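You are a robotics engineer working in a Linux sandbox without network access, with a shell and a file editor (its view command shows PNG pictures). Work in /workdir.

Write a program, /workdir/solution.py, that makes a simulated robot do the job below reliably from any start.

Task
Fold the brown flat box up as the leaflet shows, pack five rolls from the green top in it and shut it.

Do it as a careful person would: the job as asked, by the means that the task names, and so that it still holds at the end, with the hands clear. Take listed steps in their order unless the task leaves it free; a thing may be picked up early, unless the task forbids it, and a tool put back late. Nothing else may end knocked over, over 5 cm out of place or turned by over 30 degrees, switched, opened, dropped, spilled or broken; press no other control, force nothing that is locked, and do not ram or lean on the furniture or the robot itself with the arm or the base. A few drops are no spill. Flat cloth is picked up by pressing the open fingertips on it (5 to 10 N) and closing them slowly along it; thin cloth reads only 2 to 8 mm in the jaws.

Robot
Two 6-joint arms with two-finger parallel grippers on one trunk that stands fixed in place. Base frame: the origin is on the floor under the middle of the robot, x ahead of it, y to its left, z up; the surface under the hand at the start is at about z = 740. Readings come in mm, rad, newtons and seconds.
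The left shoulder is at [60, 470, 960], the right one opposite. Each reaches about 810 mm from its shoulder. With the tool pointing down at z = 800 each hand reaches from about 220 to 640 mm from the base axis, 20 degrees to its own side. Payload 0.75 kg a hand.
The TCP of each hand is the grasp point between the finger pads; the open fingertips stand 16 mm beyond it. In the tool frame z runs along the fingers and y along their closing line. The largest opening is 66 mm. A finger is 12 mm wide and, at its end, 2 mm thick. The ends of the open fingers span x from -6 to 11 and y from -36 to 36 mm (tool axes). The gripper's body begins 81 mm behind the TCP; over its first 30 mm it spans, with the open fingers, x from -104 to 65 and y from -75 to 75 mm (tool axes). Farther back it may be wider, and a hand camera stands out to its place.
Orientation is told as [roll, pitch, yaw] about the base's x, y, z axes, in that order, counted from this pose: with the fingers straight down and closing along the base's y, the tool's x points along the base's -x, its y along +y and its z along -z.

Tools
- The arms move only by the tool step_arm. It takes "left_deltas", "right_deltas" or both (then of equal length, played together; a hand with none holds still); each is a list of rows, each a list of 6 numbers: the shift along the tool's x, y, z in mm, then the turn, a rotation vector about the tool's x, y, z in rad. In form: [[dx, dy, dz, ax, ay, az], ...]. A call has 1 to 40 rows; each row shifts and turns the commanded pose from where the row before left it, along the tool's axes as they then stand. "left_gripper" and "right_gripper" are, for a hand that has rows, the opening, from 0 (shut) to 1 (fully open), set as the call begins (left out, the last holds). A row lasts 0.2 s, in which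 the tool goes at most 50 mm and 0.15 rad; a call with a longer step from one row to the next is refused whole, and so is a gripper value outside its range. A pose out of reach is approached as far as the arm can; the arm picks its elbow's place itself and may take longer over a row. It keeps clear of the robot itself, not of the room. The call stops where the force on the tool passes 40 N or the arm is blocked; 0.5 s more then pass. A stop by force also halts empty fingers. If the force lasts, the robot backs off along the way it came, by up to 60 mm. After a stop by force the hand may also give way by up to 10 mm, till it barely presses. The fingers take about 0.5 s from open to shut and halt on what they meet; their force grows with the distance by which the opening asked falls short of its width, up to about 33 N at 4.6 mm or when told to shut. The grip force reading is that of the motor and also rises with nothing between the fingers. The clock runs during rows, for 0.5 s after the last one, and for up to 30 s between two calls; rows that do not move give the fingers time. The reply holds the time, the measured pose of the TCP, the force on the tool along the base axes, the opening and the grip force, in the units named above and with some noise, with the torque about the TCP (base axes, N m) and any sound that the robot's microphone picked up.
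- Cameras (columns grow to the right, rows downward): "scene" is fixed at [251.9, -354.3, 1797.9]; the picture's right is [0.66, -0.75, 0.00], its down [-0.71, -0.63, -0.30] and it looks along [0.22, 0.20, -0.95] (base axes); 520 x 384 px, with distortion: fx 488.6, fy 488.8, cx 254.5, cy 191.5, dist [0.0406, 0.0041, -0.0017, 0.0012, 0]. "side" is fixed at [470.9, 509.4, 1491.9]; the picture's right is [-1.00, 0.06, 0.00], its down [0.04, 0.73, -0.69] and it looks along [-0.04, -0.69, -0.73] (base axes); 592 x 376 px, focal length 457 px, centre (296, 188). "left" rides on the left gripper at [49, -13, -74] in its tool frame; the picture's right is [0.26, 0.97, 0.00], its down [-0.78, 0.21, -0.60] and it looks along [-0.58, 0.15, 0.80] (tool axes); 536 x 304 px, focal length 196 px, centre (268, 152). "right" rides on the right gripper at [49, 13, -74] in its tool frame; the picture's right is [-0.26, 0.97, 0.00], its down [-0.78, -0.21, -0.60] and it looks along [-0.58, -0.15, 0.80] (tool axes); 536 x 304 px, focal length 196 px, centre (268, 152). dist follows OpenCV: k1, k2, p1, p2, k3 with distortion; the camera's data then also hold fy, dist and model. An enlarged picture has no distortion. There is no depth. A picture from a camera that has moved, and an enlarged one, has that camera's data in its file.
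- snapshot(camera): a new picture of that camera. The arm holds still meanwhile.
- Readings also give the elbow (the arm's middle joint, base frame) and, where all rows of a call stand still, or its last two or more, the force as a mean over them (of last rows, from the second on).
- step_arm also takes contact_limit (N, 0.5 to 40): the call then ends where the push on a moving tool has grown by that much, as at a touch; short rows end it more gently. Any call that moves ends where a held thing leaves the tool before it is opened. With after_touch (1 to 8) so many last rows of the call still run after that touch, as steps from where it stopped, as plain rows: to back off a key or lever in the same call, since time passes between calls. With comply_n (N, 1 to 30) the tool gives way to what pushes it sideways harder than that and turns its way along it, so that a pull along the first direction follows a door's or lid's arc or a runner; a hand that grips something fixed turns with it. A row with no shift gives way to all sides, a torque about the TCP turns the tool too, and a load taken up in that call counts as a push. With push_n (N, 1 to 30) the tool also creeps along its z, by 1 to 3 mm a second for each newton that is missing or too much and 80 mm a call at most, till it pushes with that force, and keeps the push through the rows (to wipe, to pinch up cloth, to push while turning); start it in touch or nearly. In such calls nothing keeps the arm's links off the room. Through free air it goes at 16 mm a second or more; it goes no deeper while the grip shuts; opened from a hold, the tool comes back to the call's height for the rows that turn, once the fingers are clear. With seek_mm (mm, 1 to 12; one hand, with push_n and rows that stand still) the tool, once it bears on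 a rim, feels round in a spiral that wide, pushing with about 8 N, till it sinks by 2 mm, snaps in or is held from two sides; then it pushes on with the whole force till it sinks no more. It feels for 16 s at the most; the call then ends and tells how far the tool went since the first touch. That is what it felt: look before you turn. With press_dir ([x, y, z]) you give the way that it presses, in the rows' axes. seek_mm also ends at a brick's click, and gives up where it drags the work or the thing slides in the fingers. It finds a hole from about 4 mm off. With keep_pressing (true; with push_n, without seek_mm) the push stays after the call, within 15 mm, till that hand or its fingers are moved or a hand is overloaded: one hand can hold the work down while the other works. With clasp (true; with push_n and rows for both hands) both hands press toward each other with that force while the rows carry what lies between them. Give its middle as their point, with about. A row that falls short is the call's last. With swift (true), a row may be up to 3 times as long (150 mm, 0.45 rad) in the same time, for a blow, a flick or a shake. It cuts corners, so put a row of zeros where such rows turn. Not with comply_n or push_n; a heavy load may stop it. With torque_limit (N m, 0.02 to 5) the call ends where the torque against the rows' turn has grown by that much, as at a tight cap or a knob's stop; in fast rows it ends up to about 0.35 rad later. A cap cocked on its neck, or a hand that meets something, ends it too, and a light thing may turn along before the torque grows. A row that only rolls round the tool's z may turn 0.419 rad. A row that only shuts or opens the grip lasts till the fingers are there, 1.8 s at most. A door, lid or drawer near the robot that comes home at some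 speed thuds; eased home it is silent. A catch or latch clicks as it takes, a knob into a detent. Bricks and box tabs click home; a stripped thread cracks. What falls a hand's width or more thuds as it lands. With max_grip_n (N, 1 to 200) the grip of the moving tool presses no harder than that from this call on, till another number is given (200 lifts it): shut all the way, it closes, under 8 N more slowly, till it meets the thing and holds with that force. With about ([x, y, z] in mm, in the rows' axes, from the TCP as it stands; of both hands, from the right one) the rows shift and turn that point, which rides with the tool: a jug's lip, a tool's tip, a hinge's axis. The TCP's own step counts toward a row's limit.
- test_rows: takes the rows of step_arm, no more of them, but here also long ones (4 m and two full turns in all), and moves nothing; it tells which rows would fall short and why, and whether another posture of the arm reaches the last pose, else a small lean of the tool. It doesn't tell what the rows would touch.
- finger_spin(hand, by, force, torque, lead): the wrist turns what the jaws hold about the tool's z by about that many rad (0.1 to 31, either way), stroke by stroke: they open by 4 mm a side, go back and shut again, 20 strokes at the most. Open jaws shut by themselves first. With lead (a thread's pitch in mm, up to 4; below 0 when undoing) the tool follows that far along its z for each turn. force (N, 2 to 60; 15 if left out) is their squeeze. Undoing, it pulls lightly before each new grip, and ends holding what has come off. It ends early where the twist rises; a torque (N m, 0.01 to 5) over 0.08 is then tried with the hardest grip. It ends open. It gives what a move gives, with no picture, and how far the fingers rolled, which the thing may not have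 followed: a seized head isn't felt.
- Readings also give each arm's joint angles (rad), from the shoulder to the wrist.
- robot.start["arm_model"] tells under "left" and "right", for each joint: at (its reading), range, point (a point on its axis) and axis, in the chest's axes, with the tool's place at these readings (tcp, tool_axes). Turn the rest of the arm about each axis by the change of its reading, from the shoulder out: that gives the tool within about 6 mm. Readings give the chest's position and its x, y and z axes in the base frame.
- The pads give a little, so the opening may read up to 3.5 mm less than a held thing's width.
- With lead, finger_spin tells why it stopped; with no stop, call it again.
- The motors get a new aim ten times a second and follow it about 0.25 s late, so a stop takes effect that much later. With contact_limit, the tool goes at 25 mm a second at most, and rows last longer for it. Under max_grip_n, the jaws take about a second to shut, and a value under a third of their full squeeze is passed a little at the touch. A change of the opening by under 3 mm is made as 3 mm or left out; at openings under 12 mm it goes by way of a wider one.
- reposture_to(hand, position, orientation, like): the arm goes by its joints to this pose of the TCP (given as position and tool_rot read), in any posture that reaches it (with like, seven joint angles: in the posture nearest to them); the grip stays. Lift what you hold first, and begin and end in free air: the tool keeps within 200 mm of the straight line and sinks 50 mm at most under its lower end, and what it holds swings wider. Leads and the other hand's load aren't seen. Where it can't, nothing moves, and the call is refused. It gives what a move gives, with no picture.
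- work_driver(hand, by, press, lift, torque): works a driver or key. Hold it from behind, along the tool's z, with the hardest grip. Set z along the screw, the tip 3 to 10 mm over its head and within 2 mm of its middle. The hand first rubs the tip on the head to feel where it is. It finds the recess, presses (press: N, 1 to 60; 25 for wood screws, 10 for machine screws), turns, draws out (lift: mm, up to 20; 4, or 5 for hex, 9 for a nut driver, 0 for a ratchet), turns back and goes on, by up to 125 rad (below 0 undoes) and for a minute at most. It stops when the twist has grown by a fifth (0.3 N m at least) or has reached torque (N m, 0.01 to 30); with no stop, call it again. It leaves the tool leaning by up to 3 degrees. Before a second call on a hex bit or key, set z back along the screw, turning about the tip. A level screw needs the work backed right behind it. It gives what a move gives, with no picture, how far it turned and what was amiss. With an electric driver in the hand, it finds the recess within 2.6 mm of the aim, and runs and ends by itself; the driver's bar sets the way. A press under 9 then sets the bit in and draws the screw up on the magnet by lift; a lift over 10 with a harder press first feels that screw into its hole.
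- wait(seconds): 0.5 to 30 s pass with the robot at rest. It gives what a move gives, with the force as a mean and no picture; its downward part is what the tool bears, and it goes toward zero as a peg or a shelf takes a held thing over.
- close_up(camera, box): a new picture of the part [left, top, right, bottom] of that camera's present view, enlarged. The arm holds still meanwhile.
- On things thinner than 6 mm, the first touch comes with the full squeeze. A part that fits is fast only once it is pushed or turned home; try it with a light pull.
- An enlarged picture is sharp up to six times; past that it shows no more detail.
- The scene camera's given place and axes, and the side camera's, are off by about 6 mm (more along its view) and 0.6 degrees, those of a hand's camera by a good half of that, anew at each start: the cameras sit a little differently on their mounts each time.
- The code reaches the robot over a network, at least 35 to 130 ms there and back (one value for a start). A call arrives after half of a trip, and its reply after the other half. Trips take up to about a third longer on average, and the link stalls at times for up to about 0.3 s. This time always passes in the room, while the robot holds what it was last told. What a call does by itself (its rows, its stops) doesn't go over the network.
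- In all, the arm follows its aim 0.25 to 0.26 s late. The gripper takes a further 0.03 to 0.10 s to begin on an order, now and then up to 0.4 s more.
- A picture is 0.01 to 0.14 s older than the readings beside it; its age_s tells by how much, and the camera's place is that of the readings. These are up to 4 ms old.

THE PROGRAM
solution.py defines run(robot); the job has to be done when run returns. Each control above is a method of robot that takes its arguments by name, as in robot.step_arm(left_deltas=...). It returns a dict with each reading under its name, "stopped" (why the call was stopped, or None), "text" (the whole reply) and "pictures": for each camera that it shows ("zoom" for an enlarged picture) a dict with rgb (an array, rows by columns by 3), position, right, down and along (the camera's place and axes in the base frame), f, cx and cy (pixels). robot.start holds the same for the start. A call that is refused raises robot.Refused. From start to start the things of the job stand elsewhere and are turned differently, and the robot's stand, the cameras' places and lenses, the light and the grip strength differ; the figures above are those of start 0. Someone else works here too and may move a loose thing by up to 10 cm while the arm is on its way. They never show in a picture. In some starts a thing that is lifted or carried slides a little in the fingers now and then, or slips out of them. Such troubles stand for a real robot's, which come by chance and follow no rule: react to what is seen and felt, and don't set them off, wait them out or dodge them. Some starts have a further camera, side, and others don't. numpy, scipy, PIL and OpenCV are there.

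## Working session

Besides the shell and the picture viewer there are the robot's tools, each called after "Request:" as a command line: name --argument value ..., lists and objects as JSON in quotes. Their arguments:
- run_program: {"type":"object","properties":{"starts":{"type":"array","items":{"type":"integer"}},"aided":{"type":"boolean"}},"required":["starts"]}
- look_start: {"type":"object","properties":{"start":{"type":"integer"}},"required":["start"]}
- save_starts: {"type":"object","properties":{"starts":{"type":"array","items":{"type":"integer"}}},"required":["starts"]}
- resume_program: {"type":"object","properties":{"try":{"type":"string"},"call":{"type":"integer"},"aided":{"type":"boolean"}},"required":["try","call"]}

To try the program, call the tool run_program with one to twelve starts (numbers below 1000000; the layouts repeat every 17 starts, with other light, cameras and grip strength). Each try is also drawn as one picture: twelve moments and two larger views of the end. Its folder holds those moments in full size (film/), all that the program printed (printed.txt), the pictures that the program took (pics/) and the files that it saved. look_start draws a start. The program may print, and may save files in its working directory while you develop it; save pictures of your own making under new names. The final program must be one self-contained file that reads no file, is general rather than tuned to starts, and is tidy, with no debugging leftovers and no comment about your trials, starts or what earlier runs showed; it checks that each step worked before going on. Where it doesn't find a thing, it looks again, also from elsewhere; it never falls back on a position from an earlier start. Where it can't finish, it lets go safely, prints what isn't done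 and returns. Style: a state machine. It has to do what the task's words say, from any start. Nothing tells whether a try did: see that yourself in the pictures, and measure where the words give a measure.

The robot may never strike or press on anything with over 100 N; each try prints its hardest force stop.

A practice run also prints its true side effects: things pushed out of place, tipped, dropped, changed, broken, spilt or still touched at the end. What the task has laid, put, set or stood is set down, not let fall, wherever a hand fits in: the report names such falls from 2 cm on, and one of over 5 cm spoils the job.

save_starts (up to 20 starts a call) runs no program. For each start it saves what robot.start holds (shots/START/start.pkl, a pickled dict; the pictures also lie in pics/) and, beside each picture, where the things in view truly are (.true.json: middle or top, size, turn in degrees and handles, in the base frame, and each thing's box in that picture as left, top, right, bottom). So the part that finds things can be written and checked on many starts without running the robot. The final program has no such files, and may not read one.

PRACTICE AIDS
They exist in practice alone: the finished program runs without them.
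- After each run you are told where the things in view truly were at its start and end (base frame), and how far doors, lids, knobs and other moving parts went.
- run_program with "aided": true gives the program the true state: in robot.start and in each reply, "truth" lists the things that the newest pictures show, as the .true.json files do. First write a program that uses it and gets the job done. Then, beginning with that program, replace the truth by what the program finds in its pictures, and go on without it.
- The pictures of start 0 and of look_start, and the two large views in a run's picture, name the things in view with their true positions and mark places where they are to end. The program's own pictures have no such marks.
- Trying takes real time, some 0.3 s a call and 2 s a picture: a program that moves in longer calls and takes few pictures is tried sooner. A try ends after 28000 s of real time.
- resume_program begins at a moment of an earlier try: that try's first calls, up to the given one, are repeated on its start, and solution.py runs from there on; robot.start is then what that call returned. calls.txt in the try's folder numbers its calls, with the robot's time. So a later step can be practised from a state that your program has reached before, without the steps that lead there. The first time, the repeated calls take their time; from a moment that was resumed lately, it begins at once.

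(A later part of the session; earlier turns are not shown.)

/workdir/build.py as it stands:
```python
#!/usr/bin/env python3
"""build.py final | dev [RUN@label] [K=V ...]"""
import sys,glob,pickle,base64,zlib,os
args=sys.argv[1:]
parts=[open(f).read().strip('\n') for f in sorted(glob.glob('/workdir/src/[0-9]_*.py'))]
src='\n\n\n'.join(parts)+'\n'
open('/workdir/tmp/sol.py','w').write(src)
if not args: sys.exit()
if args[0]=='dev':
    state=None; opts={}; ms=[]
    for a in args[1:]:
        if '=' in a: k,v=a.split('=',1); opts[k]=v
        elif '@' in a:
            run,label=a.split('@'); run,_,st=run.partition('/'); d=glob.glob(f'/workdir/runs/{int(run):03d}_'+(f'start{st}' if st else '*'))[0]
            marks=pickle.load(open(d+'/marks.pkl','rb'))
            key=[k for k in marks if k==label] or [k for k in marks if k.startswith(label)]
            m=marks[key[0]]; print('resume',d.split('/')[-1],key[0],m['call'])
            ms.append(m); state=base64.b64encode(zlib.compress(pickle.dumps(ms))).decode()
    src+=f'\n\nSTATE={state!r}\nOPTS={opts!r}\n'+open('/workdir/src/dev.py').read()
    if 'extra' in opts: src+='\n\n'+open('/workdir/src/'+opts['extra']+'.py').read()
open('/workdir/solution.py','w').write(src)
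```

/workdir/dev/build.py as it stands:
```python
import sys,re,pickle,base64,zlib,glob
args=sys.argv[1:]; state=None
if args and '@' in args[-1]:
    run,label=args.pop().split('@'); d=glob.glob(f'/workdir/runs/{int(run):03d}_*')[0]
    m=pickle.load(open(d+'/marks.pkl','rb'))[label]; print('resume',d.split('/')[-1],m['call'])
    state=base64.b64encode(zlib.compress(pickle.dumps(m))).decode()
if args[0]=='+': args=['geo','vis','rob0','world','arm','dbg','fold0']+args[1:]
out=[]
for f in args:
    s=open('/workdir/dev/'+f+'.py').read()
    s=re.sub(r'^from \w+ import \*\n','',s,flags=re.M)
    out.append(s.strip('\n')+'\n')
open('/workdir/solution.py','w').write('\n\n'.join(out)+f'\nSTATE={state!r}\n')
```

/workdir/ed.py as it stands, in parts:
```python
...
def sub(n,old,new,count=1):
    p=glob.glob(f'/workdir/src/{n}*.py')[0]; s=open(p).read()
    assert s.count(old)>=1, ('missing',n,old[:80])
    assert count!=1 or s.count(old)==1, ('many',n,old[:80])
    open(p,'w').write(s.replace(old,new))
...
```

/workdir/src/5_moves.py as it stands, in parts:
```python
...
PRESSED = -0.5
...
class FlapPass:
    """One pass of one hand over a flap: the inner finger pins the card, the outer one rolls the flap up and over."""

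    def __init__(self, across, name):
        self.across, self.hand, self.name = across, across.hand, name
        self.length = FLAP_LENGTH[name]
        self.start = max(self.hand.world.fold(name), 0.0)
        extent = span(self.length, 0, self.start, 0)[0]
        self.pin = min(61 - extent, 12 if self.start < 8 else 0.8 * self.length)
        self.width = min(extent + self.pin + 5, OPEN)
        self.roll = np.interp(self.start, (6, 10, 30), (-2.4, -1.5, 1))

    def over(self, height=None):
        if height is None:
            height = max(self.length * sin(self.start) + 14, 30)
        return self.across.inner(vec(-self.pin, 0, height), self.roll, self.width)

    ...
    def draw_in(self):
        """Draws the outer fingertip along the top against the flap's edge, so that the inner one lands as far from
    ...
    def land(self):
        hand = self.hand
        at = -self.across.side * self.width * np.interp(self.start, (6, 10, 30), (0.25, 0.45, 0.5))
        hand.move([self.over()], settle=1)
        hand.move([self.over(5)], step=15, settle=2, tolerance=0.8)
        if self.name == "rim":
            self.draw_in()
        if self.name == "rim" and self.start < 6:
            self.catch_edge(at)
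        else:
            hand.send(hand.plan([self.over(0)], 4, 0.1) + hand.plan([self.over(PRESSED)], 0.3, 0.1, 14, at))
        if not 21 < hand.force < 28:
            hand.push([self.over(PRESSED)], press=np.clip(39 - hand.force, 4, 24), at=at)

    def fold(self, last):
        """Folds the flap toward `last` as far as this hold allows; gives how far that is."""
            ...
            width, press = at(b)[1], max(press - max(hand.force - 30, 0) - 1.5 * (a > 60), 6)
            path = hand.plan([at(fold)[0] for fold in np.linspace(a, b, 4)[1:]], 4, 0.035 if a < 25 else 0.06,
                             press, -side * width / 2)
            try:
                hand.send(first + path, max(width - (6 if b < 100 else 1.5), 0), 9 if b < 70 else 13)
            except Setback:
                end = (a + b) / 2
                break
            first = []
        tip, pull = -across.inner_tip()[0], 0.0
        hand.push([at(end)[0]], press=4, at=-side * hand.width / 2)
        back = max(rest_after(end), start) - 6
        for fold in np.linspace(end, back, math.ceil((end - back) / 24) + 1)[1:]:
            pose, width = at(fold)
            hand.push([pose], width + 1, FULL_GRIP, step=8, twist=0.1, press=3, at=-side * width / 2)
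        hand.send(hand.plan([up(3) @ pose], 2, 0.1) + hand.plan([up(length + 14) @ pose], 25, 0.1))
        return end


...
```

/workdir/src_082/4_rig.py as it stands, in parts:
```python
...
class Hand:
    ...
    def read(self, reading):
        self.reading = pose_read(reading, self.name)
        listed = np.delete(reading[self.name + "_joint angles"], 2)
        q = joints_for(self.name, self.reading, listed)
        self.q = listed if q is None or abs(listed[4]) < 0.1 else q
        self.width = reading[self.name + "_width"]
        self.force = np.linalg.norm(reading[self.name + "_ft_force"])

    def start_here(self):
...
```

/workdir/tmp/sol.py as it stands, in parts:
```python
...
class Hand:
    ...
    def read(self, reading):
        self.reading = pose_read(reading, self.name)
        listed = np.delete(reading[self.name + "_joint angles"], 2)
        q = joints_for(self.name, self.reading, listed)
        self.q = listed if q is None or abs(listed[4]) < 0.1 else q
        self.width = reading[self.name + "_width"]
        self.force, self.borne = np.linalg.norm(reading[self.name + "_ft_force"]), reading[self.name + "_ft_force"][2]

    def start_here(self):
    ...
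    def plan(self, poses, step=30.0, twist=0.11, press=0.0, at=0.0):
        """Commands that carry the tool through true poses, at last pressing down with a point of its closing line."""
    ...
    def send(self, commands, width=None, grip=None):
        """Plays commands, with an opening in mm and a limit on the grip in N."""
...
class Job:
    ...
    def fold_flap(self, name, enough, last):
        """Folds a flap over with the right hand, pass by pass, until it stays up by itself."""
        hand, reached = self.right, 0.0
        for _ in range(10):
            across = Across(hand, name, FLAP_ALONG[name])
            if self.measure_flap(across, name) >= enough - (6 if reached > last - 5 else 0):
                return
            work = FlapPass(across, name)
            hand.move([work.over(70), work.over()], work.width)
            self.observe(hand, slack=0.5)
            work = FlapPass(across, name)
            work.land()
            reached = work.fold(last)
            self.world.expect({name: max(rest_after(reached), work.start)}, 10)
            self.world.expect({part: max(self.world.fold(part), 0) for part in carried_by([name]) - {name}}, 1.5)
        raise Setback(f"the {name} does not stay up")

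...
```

```bash
cd /workdir && python3 lip2.py '116*' | cut -c1-230; grep -E "SETBACK|stop;" runs/116*/log.txt | cut -c1-250
```

```text
116_start173 
    D F-2 | C9/66 C9/64 C8/64 L17/64 [w64 g7 F16 i0 r1 y-1] [w63 g8 F13 i10 r11 y-4] [w60 g5 F12 i15 r22 y-8] [w57 g7 F27 i15 r36 y-10] [w54 g1 F-2 i-1 r12 y-12] -> i-1 r12 f0 
    D F-1 | L12/64 L20/65 [w64 g7 F18 i0 r14 y-2] [w63 g7 F12 i6 r25 y-4] [w59 g5 F12 i12 r35 y-9] [w55 g6 F27 i14 r48 y-12] -> i0 r21 f0
116_start178 
    D F-1 | C14/66 C12/61 C10/60 L19/60 [w60 g6 F16 i0 r2 y-1] [w60 g7 F12 i10 r10 y-5] [w57 g6 F14 i15 r20 y-8] [w54 g8 F26 i23 r26 y-11] -> i5 r7 f0 
    D F-2 | L15/66 L20/66 [w66 g9 F21 i7 r9 y-1] [w64 g7 F13 i16 r18 y-4] [w59 g6 F11 i24 r26 y-8] [w55 g7 F25 i38 r28 y-11] [w64 g1 F7 i14 r8 y-20] -> i14 r8 f-1
116_start182 
    D F-2 | C11/66 C10/65 C9/65 L17/65 [w65 g7 F14 i1 r1 y-1] [w64 g8 F12 i10 r11 y-2] [w61 g7 F15 i15 r22 y-7] [w58 g7 F27 i15 r37 y-11] -> i-1 r13 f0 
    D F-2 | L14/65 L25/66 [w65 g7 F23 i0 r14 y-2] [w63 g8 F14 i6 r24 y-4] [w60 g7 F15 i11 r34 y-9] [w57 g8 F26 i14 r44 y-13] [w64 g1 F8 i-1 r20 y-19] -> i-1 r20 f0
116_start183 
    D F-3 | C10/66 C6/59 C7/59 L10/59 [w59 g9 F9 i0 r1 y-2] [w58 g7 F13 i9 r9 y-6] [w57 g7 F15 i15 r19 y-11] [w55 g6 F30 i18 r31 y-12] -> i2 r9 f0 
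    D F-2 | L12/66 L22/66 [w66 g9 F22 i4 r10 y-2] [w64 g9 F12 i10 r21 y-5] [w61 g8 F14 i17 r31 y-9] [w58 g7 F29 i21 r42 y-11] [w64 g1 F8 i6 r18 y-19] -> i6 r18 f0
116_start201 
    D F-1 | C12/66 C11/58 C10/58 L14/58 [w58 g9 F12 i0 r1 y-2] [w58 g7 F13 i9 r9 y-6] [w56 g7 F15 i15 r19 y-10] [w54 g6 F31 i22 r26 y-10] [w55 g8 F6 i23 r26 y-12] -> i5 r8 f-1 
    D F-2 | L13/66 L22/66 [w66 g9 F19 i5 r8 y-2] [w64 g9 F13 i14 r17 y-5] [w61 g7 F14 i22 r26 y-9] [w57 g5 F28 i35 r30 y-11] -> i13 r11 f0
116_start205 
    D F-1 | C14/66 C10/61 C10/60 L12/60 [w60 g6 F13 i0 r1 y-3] [w60 g7 F14 i9 r10 y-4] [w58 g6 F16 i15 r20 y-9] [w56 g7 F28 i16 r34 y-10] -> i0 r11 f0 
    D F-0 | L12/66 L24/66 [w66 g9 F23 i1 r12 y-1] [w64 g9 F14 i8 r24 y-5] [w61 g7 F16 i15 r34 y-9] [w58 g7 F29 i16 r49 y-10] -> i3 r22 f0
116_start208 
    D F-1 | C13/66 C12/60 C9/60 L16/60 [w60 g8 F17 i0 r1 y-2] [w59 g7 F14 i9 r10 y-5] -> i0 r1 f0 
    D F0 | C12/65 C12/63 C9/63 L15/63 [w63 g9 F15 i0 r1 y-1] [w62 g6 F13 i10 r11 y-3] [w59 g6 F14 i15 r22 y-6] [w56 g12 F25 i15 r35 y-9] -> i-1 r12 f0 
    D F-1 | L12/66 L22/66 [w66 g8 F24 i0 r14 y-2] [w64 g8 F12 i6 r25 y-3] [w60 g6 F13 i12 r35 y-8] [w56 g6 F26 i14 r47 y-11] -> i0 r20 f0
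116_start218 
    D F-2 | C11/66 C9/62 C7/62 L19/62 [w62 g9 F19 i0 r1 y-1] [w61 g6 F13 i10 r10 y-4] [w59 g7 F15 i15 r21 y-7] [w57 g6 F30 i19 r32 y-8] -> i3 r10 f0 
    D F-1 | L12/66 L23/66 [w66 g8 F22 i5 r11 y-2] [w64 g8 F13 i12 r22 y-4] [w61 g7 F14 i18 r31 y-9] [w57 g8 F28 i27 r39 y-10] [w53 g1 F1 i22 r36 y-20] [w64 g1 F9 i8 r15 y-22] -> i8 r15 f0
runs/116_start173/log.txt:   stop; stopped in row 1 (right hand): the held thing left the tool; the commanded pose is now the measured one forces before ([3.3, -1.0, -0.2], [-19.9, -8.7, 26.4]) after [0.0, 0.3, 0.4] [1.9, 2.2, 2.8]
runs/116_start173/log.txt:   stop; stopped in row 3 (right hand): the held thing left the tool; the commanded pose is now the measured one forces before ([0.9, 0.5, 0.5], [-20.1, -9.8, 20.1]) after [0.1, 0.0, -0.5] [12.3, 7.7, 3.1]
runs/116_start173/log.txt:   stop; stopped in row 1 (right hand): the held thing left the tool; the commanded pose is now the measured one forces before ([0.3, 0.8, 0.5], [3.4, 12.4, 26.7]) after [0.4, -0.9, 0.1] [2.0, 1.3, -1.7]
runs/116_start173/log.txt:   stop; stopped in row 1 (right hand): the held thing left the tool; the commanded pose is now the measured one forces before ([-0.3, -0.6, -0.6], [4.7, 11.6, 26.7]) after [-0.1, 0.1, -0.4] [1.4, -0.2, -0.8]
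runs/116_start178/log.txt:   stop; stopped in row 1 (right hand): the held thing left the tool; the commanded pose is now the measured one forces before ([0.9, -0.2, -0.4], [-19.8, -3.9, 29.1]) after [0.6, 0.7, -0.5] [1.6, 1.1, 1.6]
runs/116_start178/log.txt:   stop; stopped in row 1 (right hand): the force on the tool passed its limit at 40 N (the readings are from after the stop); the commanded pose is now the measured one forces before ([1.1, 0.6, 0.4], [6.1, 6.0, 1.3]) after
runs/116_start178/log.txt:   stop; stopped (right hand): the held thing left the tool; the commanded pose is now the measured one forces before ([0.1, 0.1, -0.3], [4.1, 2.2, -2.9]) after [0.3, 0.4, -0.3] [-0.7, -0.1, -0.5]
runs/116_start178/log.txt:!!! SETBACK near_side stopped in row 1 (right hand): the force on the tool passed its limit at 40 N (the readings are from after the stop); the commanded pose is now the measured one send:896 <- push:917 <- fold:1137 <- fold
runs/116_start178/log.txt:   stop; stopped in row 6 (right hand): the held thing left the tool; the commanded pose is now the measured one forces before ([-0.3, -0.3, -0.4], [11.6, 5.0, 13.7]) after [0.0, 0.9, 0.3] [-2.0, -1.9, 1.8]
runs/116_start178/log.txt:   stop; stopped in row 3 (right hand): the held thing left the tool; the commanded pose is now the measured one forces before ([-0.6, 0.4, -0.5], [8.0, 3.2, 18.9]) after [-0.5, -0.2, 0.6] [0.1, -0.6, 0.6]
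runs/116_start178/log.txt:   stop; stopped in row 1 (right hand): the held thing left the tool; the commanded pose is now the measured one forces before ([0.2, -0.2, 0.5], [1.9, 9.8, 26.5]) after [-0.2, 0.8, 0.3] [-0.6, -0.4, 0.4]
runs/116_start178/log.txt:   stop; stopped in row 1 (right hand): the held thing left the tool; the commanded pose is now the measured one forces before ([-0.1, -0.9, 0.3], [3.0, 10.7, 24.7]) after [-0.4, -0.2, -0.2] [-0.3, -0.1, 0.4]
runs/116_start182/log.txt:   stop; stopped in row 1 (right hand): the held thing left the tool; the commanded pose is now the measured one forces before ([1.9, -1.2, -1.2], [-18.2, -4.9, 28.8]) after [3.8, -2.1, 3.5] [-1.6, -1.1, 2.5]
runs/116_start182/log.txt:   stop; stopped in row 1 (right hand): the held thing left the tool; the commanded pose is now the measured one forces before ([0.8, 0.0, 0.1], [3.9, 10.9, 26.5]) after [-0.1, -0.7, 1.0] [-0.4, 0.5, 1.5]
runs/116_start183/log.txt:   stop; stopped in row 1 (right hand): the held thing left the tool; the commanded pose is now the measured one forces before ([1.4, 0.1, -0.5], [-18.5, -2.0, 27.2]) after [1.7, 0.1, 0.6] [1.8, 0.4, 4.3]
runs/116_start183/log.txt:   stop; stopped in row 1 (right hand): the held thing left the tool; the commanded pose is now the measured one forces before ([0.2, 0.0, -0.1], [-19.6, -3.6, 26.4]) after [1.4, 0.7, 0.0] [0.2, 0.5, 1.8]
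runs/116_start183/log.txt:   stop; stopped in row 2 (right hand): the held thing left the tool; the commanded pose is now the measured one forces before ([-1.0, 1.1, -0.8], [9.4, -0.1, 25.5]) after [0.3, -0.2, -0.1] [-0.2, 2.1, 0.5]
runs/116_start183/log.txt:   stop; stopped in row 1 (right hand): the held thing left the tool; the commanded pose is now the measured one forces before ([-0.1, -0.2, 0.3], [11.3, -1.3, 24.1]) after [-0.8, 0.0, 0.0] [3.3, 2.0, 0.7]
runs/116_start183/log.txt:   stop; stopped in row 1 (right hand): the held thing left the tool; the commanded pose is now the measured one forces before ([-0.2, -0.5, 1.1], [3.4, 10.1, 30.4]) after [-0.2, 0.3, -0.7] [1.9, -0.3, -0.4]
runs/116_start183/log.txt:   stop; stopped in row 1 (right hand): the held thing left the tool; the commanded pose is now the measured one forces before ([0.3, -0.6, 0.1], [2.4, 10.3, 28.6]) after [-0.4, -0.3, 0.3] [0.1, 0.5, 1.0]
runs/116_start201/log.txt:   stop; stopped in row 1 (right hand): the held thing left the tool; the commanded pose is now the measured one forces before ([2.4, -1.4, -0.1], [-19.6, -6.0, 28.0]) after [0.4, -0.3, -0.3] [3.1, 1.5, 2.5]
runs/116_start201/log.txt:   stop; stopped in row 1 (right hand): the held thing left the tool; the commanded pose is now the measured one forces before ([-0.2, -0.2, -0.1], [-18.0, -3.9, 24.4]) after [0.0, 0.3, -0.5] [4.7, 3.5, 1.9]
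runs/116_start201/log.txt:   stop; stopped in row 6 (right hand): the held thing left the tool; the commanded pose is now the measured one forces before ([0.0, 0.5, -0.3], [6.1, -2.4, 11.8]) after [0.1, 0.9, 0.9] [-3.1, -2.2, 3.9]
runs/116_start201/log.txt:   stop; stopped in row 1 (right hand): the held thing left the tool; the commanded pose is now the measured one forces before ([-0.3, 0.5, -1.1], [1.3, 11.1, 27.7]) after [-0.4, 0.0, -0.9] [2.1, 0.2, -0.6]
runs/116_start205/log.txt:   stop; stopped in row 1 (right hand): the held thing left the tool; the commanded pose is now the measured one forces before ([3.3, -0.2, 0.0], [-18.5, -3.3, 28.1]) after [1.4, 0.8, 0.5] [5.3, 1.4, 2.9]
runs/116_start205/log.txt:!!! SETBACK far_side the box does not look as expected observe:1303 <- look_from:1311 <- measure_flap:1448 <- fold_flap:1456 <- far_side:1821
runs/116_start205/log.txt:   stop; stopped in row 3 (right hand): the held thing left the tool; the commanded pose is now the measured one forces before ([0.1, 0.2, 0.2], [1.8, -0.6, 24.9]) after [-0.9, 1.0, 0.0] [-1.0, 0.4, 2.6]
runs/116_start205/log.txt:   stop; stopped (right hand): the held thing left the tool; the commanded pose is now the measured one forces before ([-0.9, 1.0, 0.0], [-1.0, 0.4, 2.6]) after [0.3, -0.4, 0.1] [-0.3, 0.0, 1.0]
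runs/116_start205/log.txt:   stop; stopped in row 1 (right hand): the held thing left the tool; the commanded pose is now the measured one forces before ([0.3, -0.4, 0.1], [-0.3, 0.0, 1.0]) after [0.1, 0.1, 0.9] [-1.9, 0.7, 3.9]
runs/116_start205/log.txt:   stop; stopped in row 1 (right hand): the held thing left the tool; the commanded pose is now the measured one forces before ([0.0, 0.4, 0.6], [3.2, -0.8, 12.1]) after [0.0, 0.3, -0.5] [-2.0, -0.8, 4.0]
runs/116_start205/log.txt:   stop; stopped in row 1 (right hand): the held thing left the tool; the commanded pose is now the measured one forces before ([-0.8, 0.1, -0.4], [3.2, 11.4, 27.8]) after [0.7, 0.0, -0.1] [-3.7, -1.9, 2.0]
runs/116_start205/log.txt:   stop; stopped in row 1 (right hand): the held thing left the tool; the commanded pose is now the measured one forces before ([0.6, 0.2, 0.3], [2.7, 11.3, 29.0]) after [-0.3, -0.9, -0.1] [-1.8, 0.3, 0.1]
runs/116_start208/log.txt:   stop; stopped in row 1 (right hand): the held thing left the tool; the commanded pose is now the measured one forces before ([1.9, -1.2, -0.9], [-17.7, -11.0, 28.5]) after [3.7, -0.8, 2.9] [-4.7, -2.1, 4.0]
runs/116_start208/log.txt:   stop; stopped in row 1 (right hand): the held thing left the tool; the commanded pose is now the measured one forces before ([0.7, -0.2, -0.1], [9.6, -0.2, 23.2]) after [-0.2, 0.6, 0.3] [-0.8, -0.8, 0.5]
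runs/116_start208/log.txt:   stop; stopped in row 1 (right hand): the held thing left the tool; the commanded pose is now the measured one forces before ([0.4, -1.1, 0.6], [1.8, 10.7, 25.1]) after [-0.4, 0.1, 0.1] [-0.2, 0.3, 1.9]
runs/116_start208/log.txt:   stop; stopped in row 1 (right hand): the held thing left the tool; the commanded pose is now the measured one forces before ([-0.4, 0.9, 0.5], [0.7, 9.0, 25.7]) after [0.6, -0.8, -0.4] [-0.1, -0.2, 1.5]
runs/116_start218/log.txt:!!! SETBACK clear the roll is not in the jaws carry:1730 <- shift_roll:1771 <- put_rolls_aside:1788 <- clear:1809
runs/116_start218/log.txt:   stop; stopped in row 1 (right hand): the held thing left the tool; the commanded pose is now the measured one forces before ([2.6, -0.2, 0.1], [-19.4, -4.9, 26.1]) after [1.7, -1.5, 1.3] [0.9, 1.5, 3.3]
runs/116_start218/log.txt:   stop; stopped in row 1 (right hand): the held thing left the tool; the commanded pose is now the measured one forces before ([-0.3, -0.3, -0.3], [9.8, -1.2, 26.2]) after [0.2, 0.3, 0.7] [-1.0, 0.7, -0.6]
runs/116_start218/log.txt:   stop; stopped in row 1 (right hand): the held thing left the tool; the commanded pose is now the measured one forces before ([-0.5, 1.0, 0.8], [1.7, 10.4, 29.6]) after [0.7, -0.2, -0.1] [-2.5, -0.5, 0.1]
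runs/116_start218/log.txt:   stop; stopped in row 1 (right hand): the held thing left the tool; the commanded pose is now the measured one forces before ([0.0, 0.7, -0.6], [4.3, 9.8, 27.8]) after [-0.5, -0.9, -0.8] [-4.1, -1.2, 1.3]
```

```bash
cd /workdir && cp src_115/5_moves.py src/5_moves.py && python3 - <<'E'
from ed import *
sub(5,'''    """One pass of one hand over a flap: the inner finger pins the card, the outer one rolls the flap up and over."""

    def __init__(self, across, name):
        self.across, self.hand, self.name = across, across.hand, name
''','''    """One pass of one hand over a flap: the inner finger pins the card, the outer one rolls the flap up and over.
    On a flat flap, `outer` (0 to 1) shifts the press from the inner finger to the outer one."""

    def __init__(self, across, name, outer):
        self.across, self.hand, self.name, self.slid = across, across.hand, name, False
''')
sub(5,'''        self.roll = np.interp(self.start, (6, 10, 30), (-2.4, -1.5, 1))
''','''        self.outer = outer if self.start < 6 else 0.0
        self.roll = np.interp(self.start, (6, 10, 30), (-2.4, -1.5, 1)) - 1.2 * self.outer
''')
sub(5,'''np.interp(self.start, (6, 10, 30), (0.25, 0.45, 0.5))
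''','''np.interp(self.start, (6, 10, 30), (0.25, 0.45, 0.5)) * (1 - self.outer)
''')
sub(5,'''            self.draw_in()
            if self.start < 6:
                self.roll, at = -3.6, 0.0
        hand.send(hand.plan([self.over(0)], 4, 0.1)
                  + hand.plan([self.over(PRESSED)], 0.3, 0.1, 14, at))
''','''            self.draw_in()
        hand.send(hand.plan([self.over(0)], 4, 0.1) + hand.plan([self.over(PRESSED)], 0.3, 0.1, 14, at))
''')
sub(5,'''                break
            first = []
''','''                break
            if self.name == "rim" and a < 6 and hand.width < 61.5:
                end, self.slid = b, hand.grip > 3
                break
            first = []
''')
sub(4,'''        self.width = reading[self.name + "_width"]
''','''        self.width, self.grip = reading[self.name + "_width"], reading[self.name + "_grasp_force"]
''')
sub(4,'''        self.force, self.borne = np.linalg.norm(reading[self.name + "_ft_force"]), reading[self.name + "_ft_force"][2]
''','''        self.force = np.linalg.norm(reading[self.name + "_ft_force"])
''')
sub(6,'''        hand, reached = self.right, 0.0
''','''        hand, reached, outer = self.right, 0.0, 0.0
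''')
sub(6,'''            work = FlapPass(across, name)
            hand.move''','''            work = FlapPass(across, name, outer)
            hand.move''')
sub(6,'''            work = FlapPass(across, name)
            work.land()
            reached = work.fold(last)
''','''            work = FlapPass(across, name, outer)
            work.land()
            reached = work.fold(last)
            outer = np.clip(outer + (-0.25 if work.slid else 0.4), -0.5, 1.2)
''')
E
grep -n "borne" src/*.py; ./build.py dev truth=0 setbacks=3 stop=back_ears; ./seg.sh 2>&1 | head -3; cat seg.sh; grep -n -B12 -A6 "SETBACK far_side" runs/116_start205/log.txt | sed -E 's/(FBE|NBE|NFE|FFE)=[-0-9]+ //g' | cut -c1-170
```

```text
./seg.sh: line 3: 10#: invalid integer constant (error token is "10#")
awk: fatal: cannot open file `/workdir/runs/_start/log.txt' for reading: No such file or directory
#!/bin/bash
# seg.sh RUN START from-call to-call [drop-keys-regex]
awk -v a=$3 -v b=$4 '{n=$1+0} n>=a&&n<=b || (/^!!!|^===/ && last>=a && last<=b) {print} n>0{last=n}' /workdir/runs/$(printf %03d $((10#$1)))_start$2/log.txt | sed -E "s/ (${5:-FBE|NBE})=[-0-9/]+//g; s/^([0-9]+) [0-9]+s /\1 /; s/\[stopped: stopped in row [0-9]+ \([a-z]+ hand\): the (held thing|force)[^]]*\]/[\1]/; s/:[0-9]{4} / /" | cut -c1-${6:-165}
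241-246 364s fold:1127 R3 tip 86,-45,5 miss -2,-0,1 w6 g0 F7,-2,19 | FS=127 NS=74 box 389 -248 1 
242-247 364s fold:1133 R1 tip 86,-45,6 miss -0,0,2 w8 g1 F2,-0,7 | FS=125 NS=74 box 388 -249 2 
243-248 366s fold:1137 R1 tip 89,-44,9 miss -0,1,3 w17 g0 F-5,-0,2 | FS=116 NS=74 box 387 -250 2 
244-249 366s fold:1137 R2 tip 93,-44,15 miss -1,1,2 w34 g0 F-6,-2,3 | FS=96 NS=74 box 386 -249 2 
245-250 367s fold:1137 R1 tip 98,-44,20 miss -2,1,3 w47 g0 F-5,-1,2 | FS=71 NS=74 box 386 -249 2 
246-251 368s fold:1137 R3 tip 106,-43,18 miss -0,2,4 w54 g0 F-11,-5,11 | FS=69 NS=74 box 386 -249 2 
247-252 370s fold:1138 R5 tip 106,-46,80 miss -0,-1,-1 w54 g0 F-1,-1,-7 | FS=68 NS=74 box 385 -249 2 
248-253 373s measure_flap:1448 R10 tip 155,-95,190 miss -2,-0,-1 w66 g0 F-17,-4,-4 | FS=68 box 385 -249 2 
249-254 SEE right measure_flap:1448 ok clash 0.12 0.2s box 393 -259 0.8 err [  8.4 -10.2  -1.2] FS=85/68
250-255 375s measure_flap:1448 R8 tip 52,-103,113 miss 1,2,2 w66 g0 F11,3,-3 | FS=68 NS=74 box 385 -249 2 
251-256 SEE right measure_flap:1448 FAIL clash 0.36 0.4s box 393 -259 0.8 err [  8.4 -10.2  -1.2] FS=85/68
252-256 SEE right measure_flap:1448 FAIL clash 0.36 0.4s box 393 -259 0.8 err [  8.4 -10.2  -1.2] FS=85/68
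253:!!! SETBACK far_side the box does not look as expected observe:1303 <- look_from:1311 <- measure_flap:1448 <- fold_flap:1456 <- far_side:1821
254-257 377s let_go:2005 R2 tip 52,-103,113 miss -0,0,0 w66 g0 F7,2,-3 | FS=68 NS=74 box 385 -249 2 
255-258 379s let_go:2006 R6 tip 51,-104,188 miss -0,-0,-0 w66 g0 F0,-0,-7 | FS=68 NS=74 box 385 -249 2 
256-259 383s park:1266 R20 tip -100,-341,246 miss 1,-1,2 w66 g0 F5,-1,-4 | box 385 -249 2 
257-260 SEE scene locate:1296 FAIL clash 0.35 0.1s box 384 -252 0.8 err [-1.  -3.  -1.2] 
258-261 SEE scene recover:2016 ok clash 0.02 0.4s box 378 -256 1.5 err [-7.5 -6.6 -0.5] 
259-=== MARK far_side.261 real 198
```

```bash
cd /workdir && ./build.py dev truth=0 setbacks=6; ls runs | sed -E 's/.*_start//' | sort -n | uniq | tr '\n' ' '
```

```text
0 1 2 3 4 5 6 7 8 9 10 11 12 13 14 15 16 170 172 173 175 176 178 181 182 183 186 201 202 205 208 212 214 218 
```

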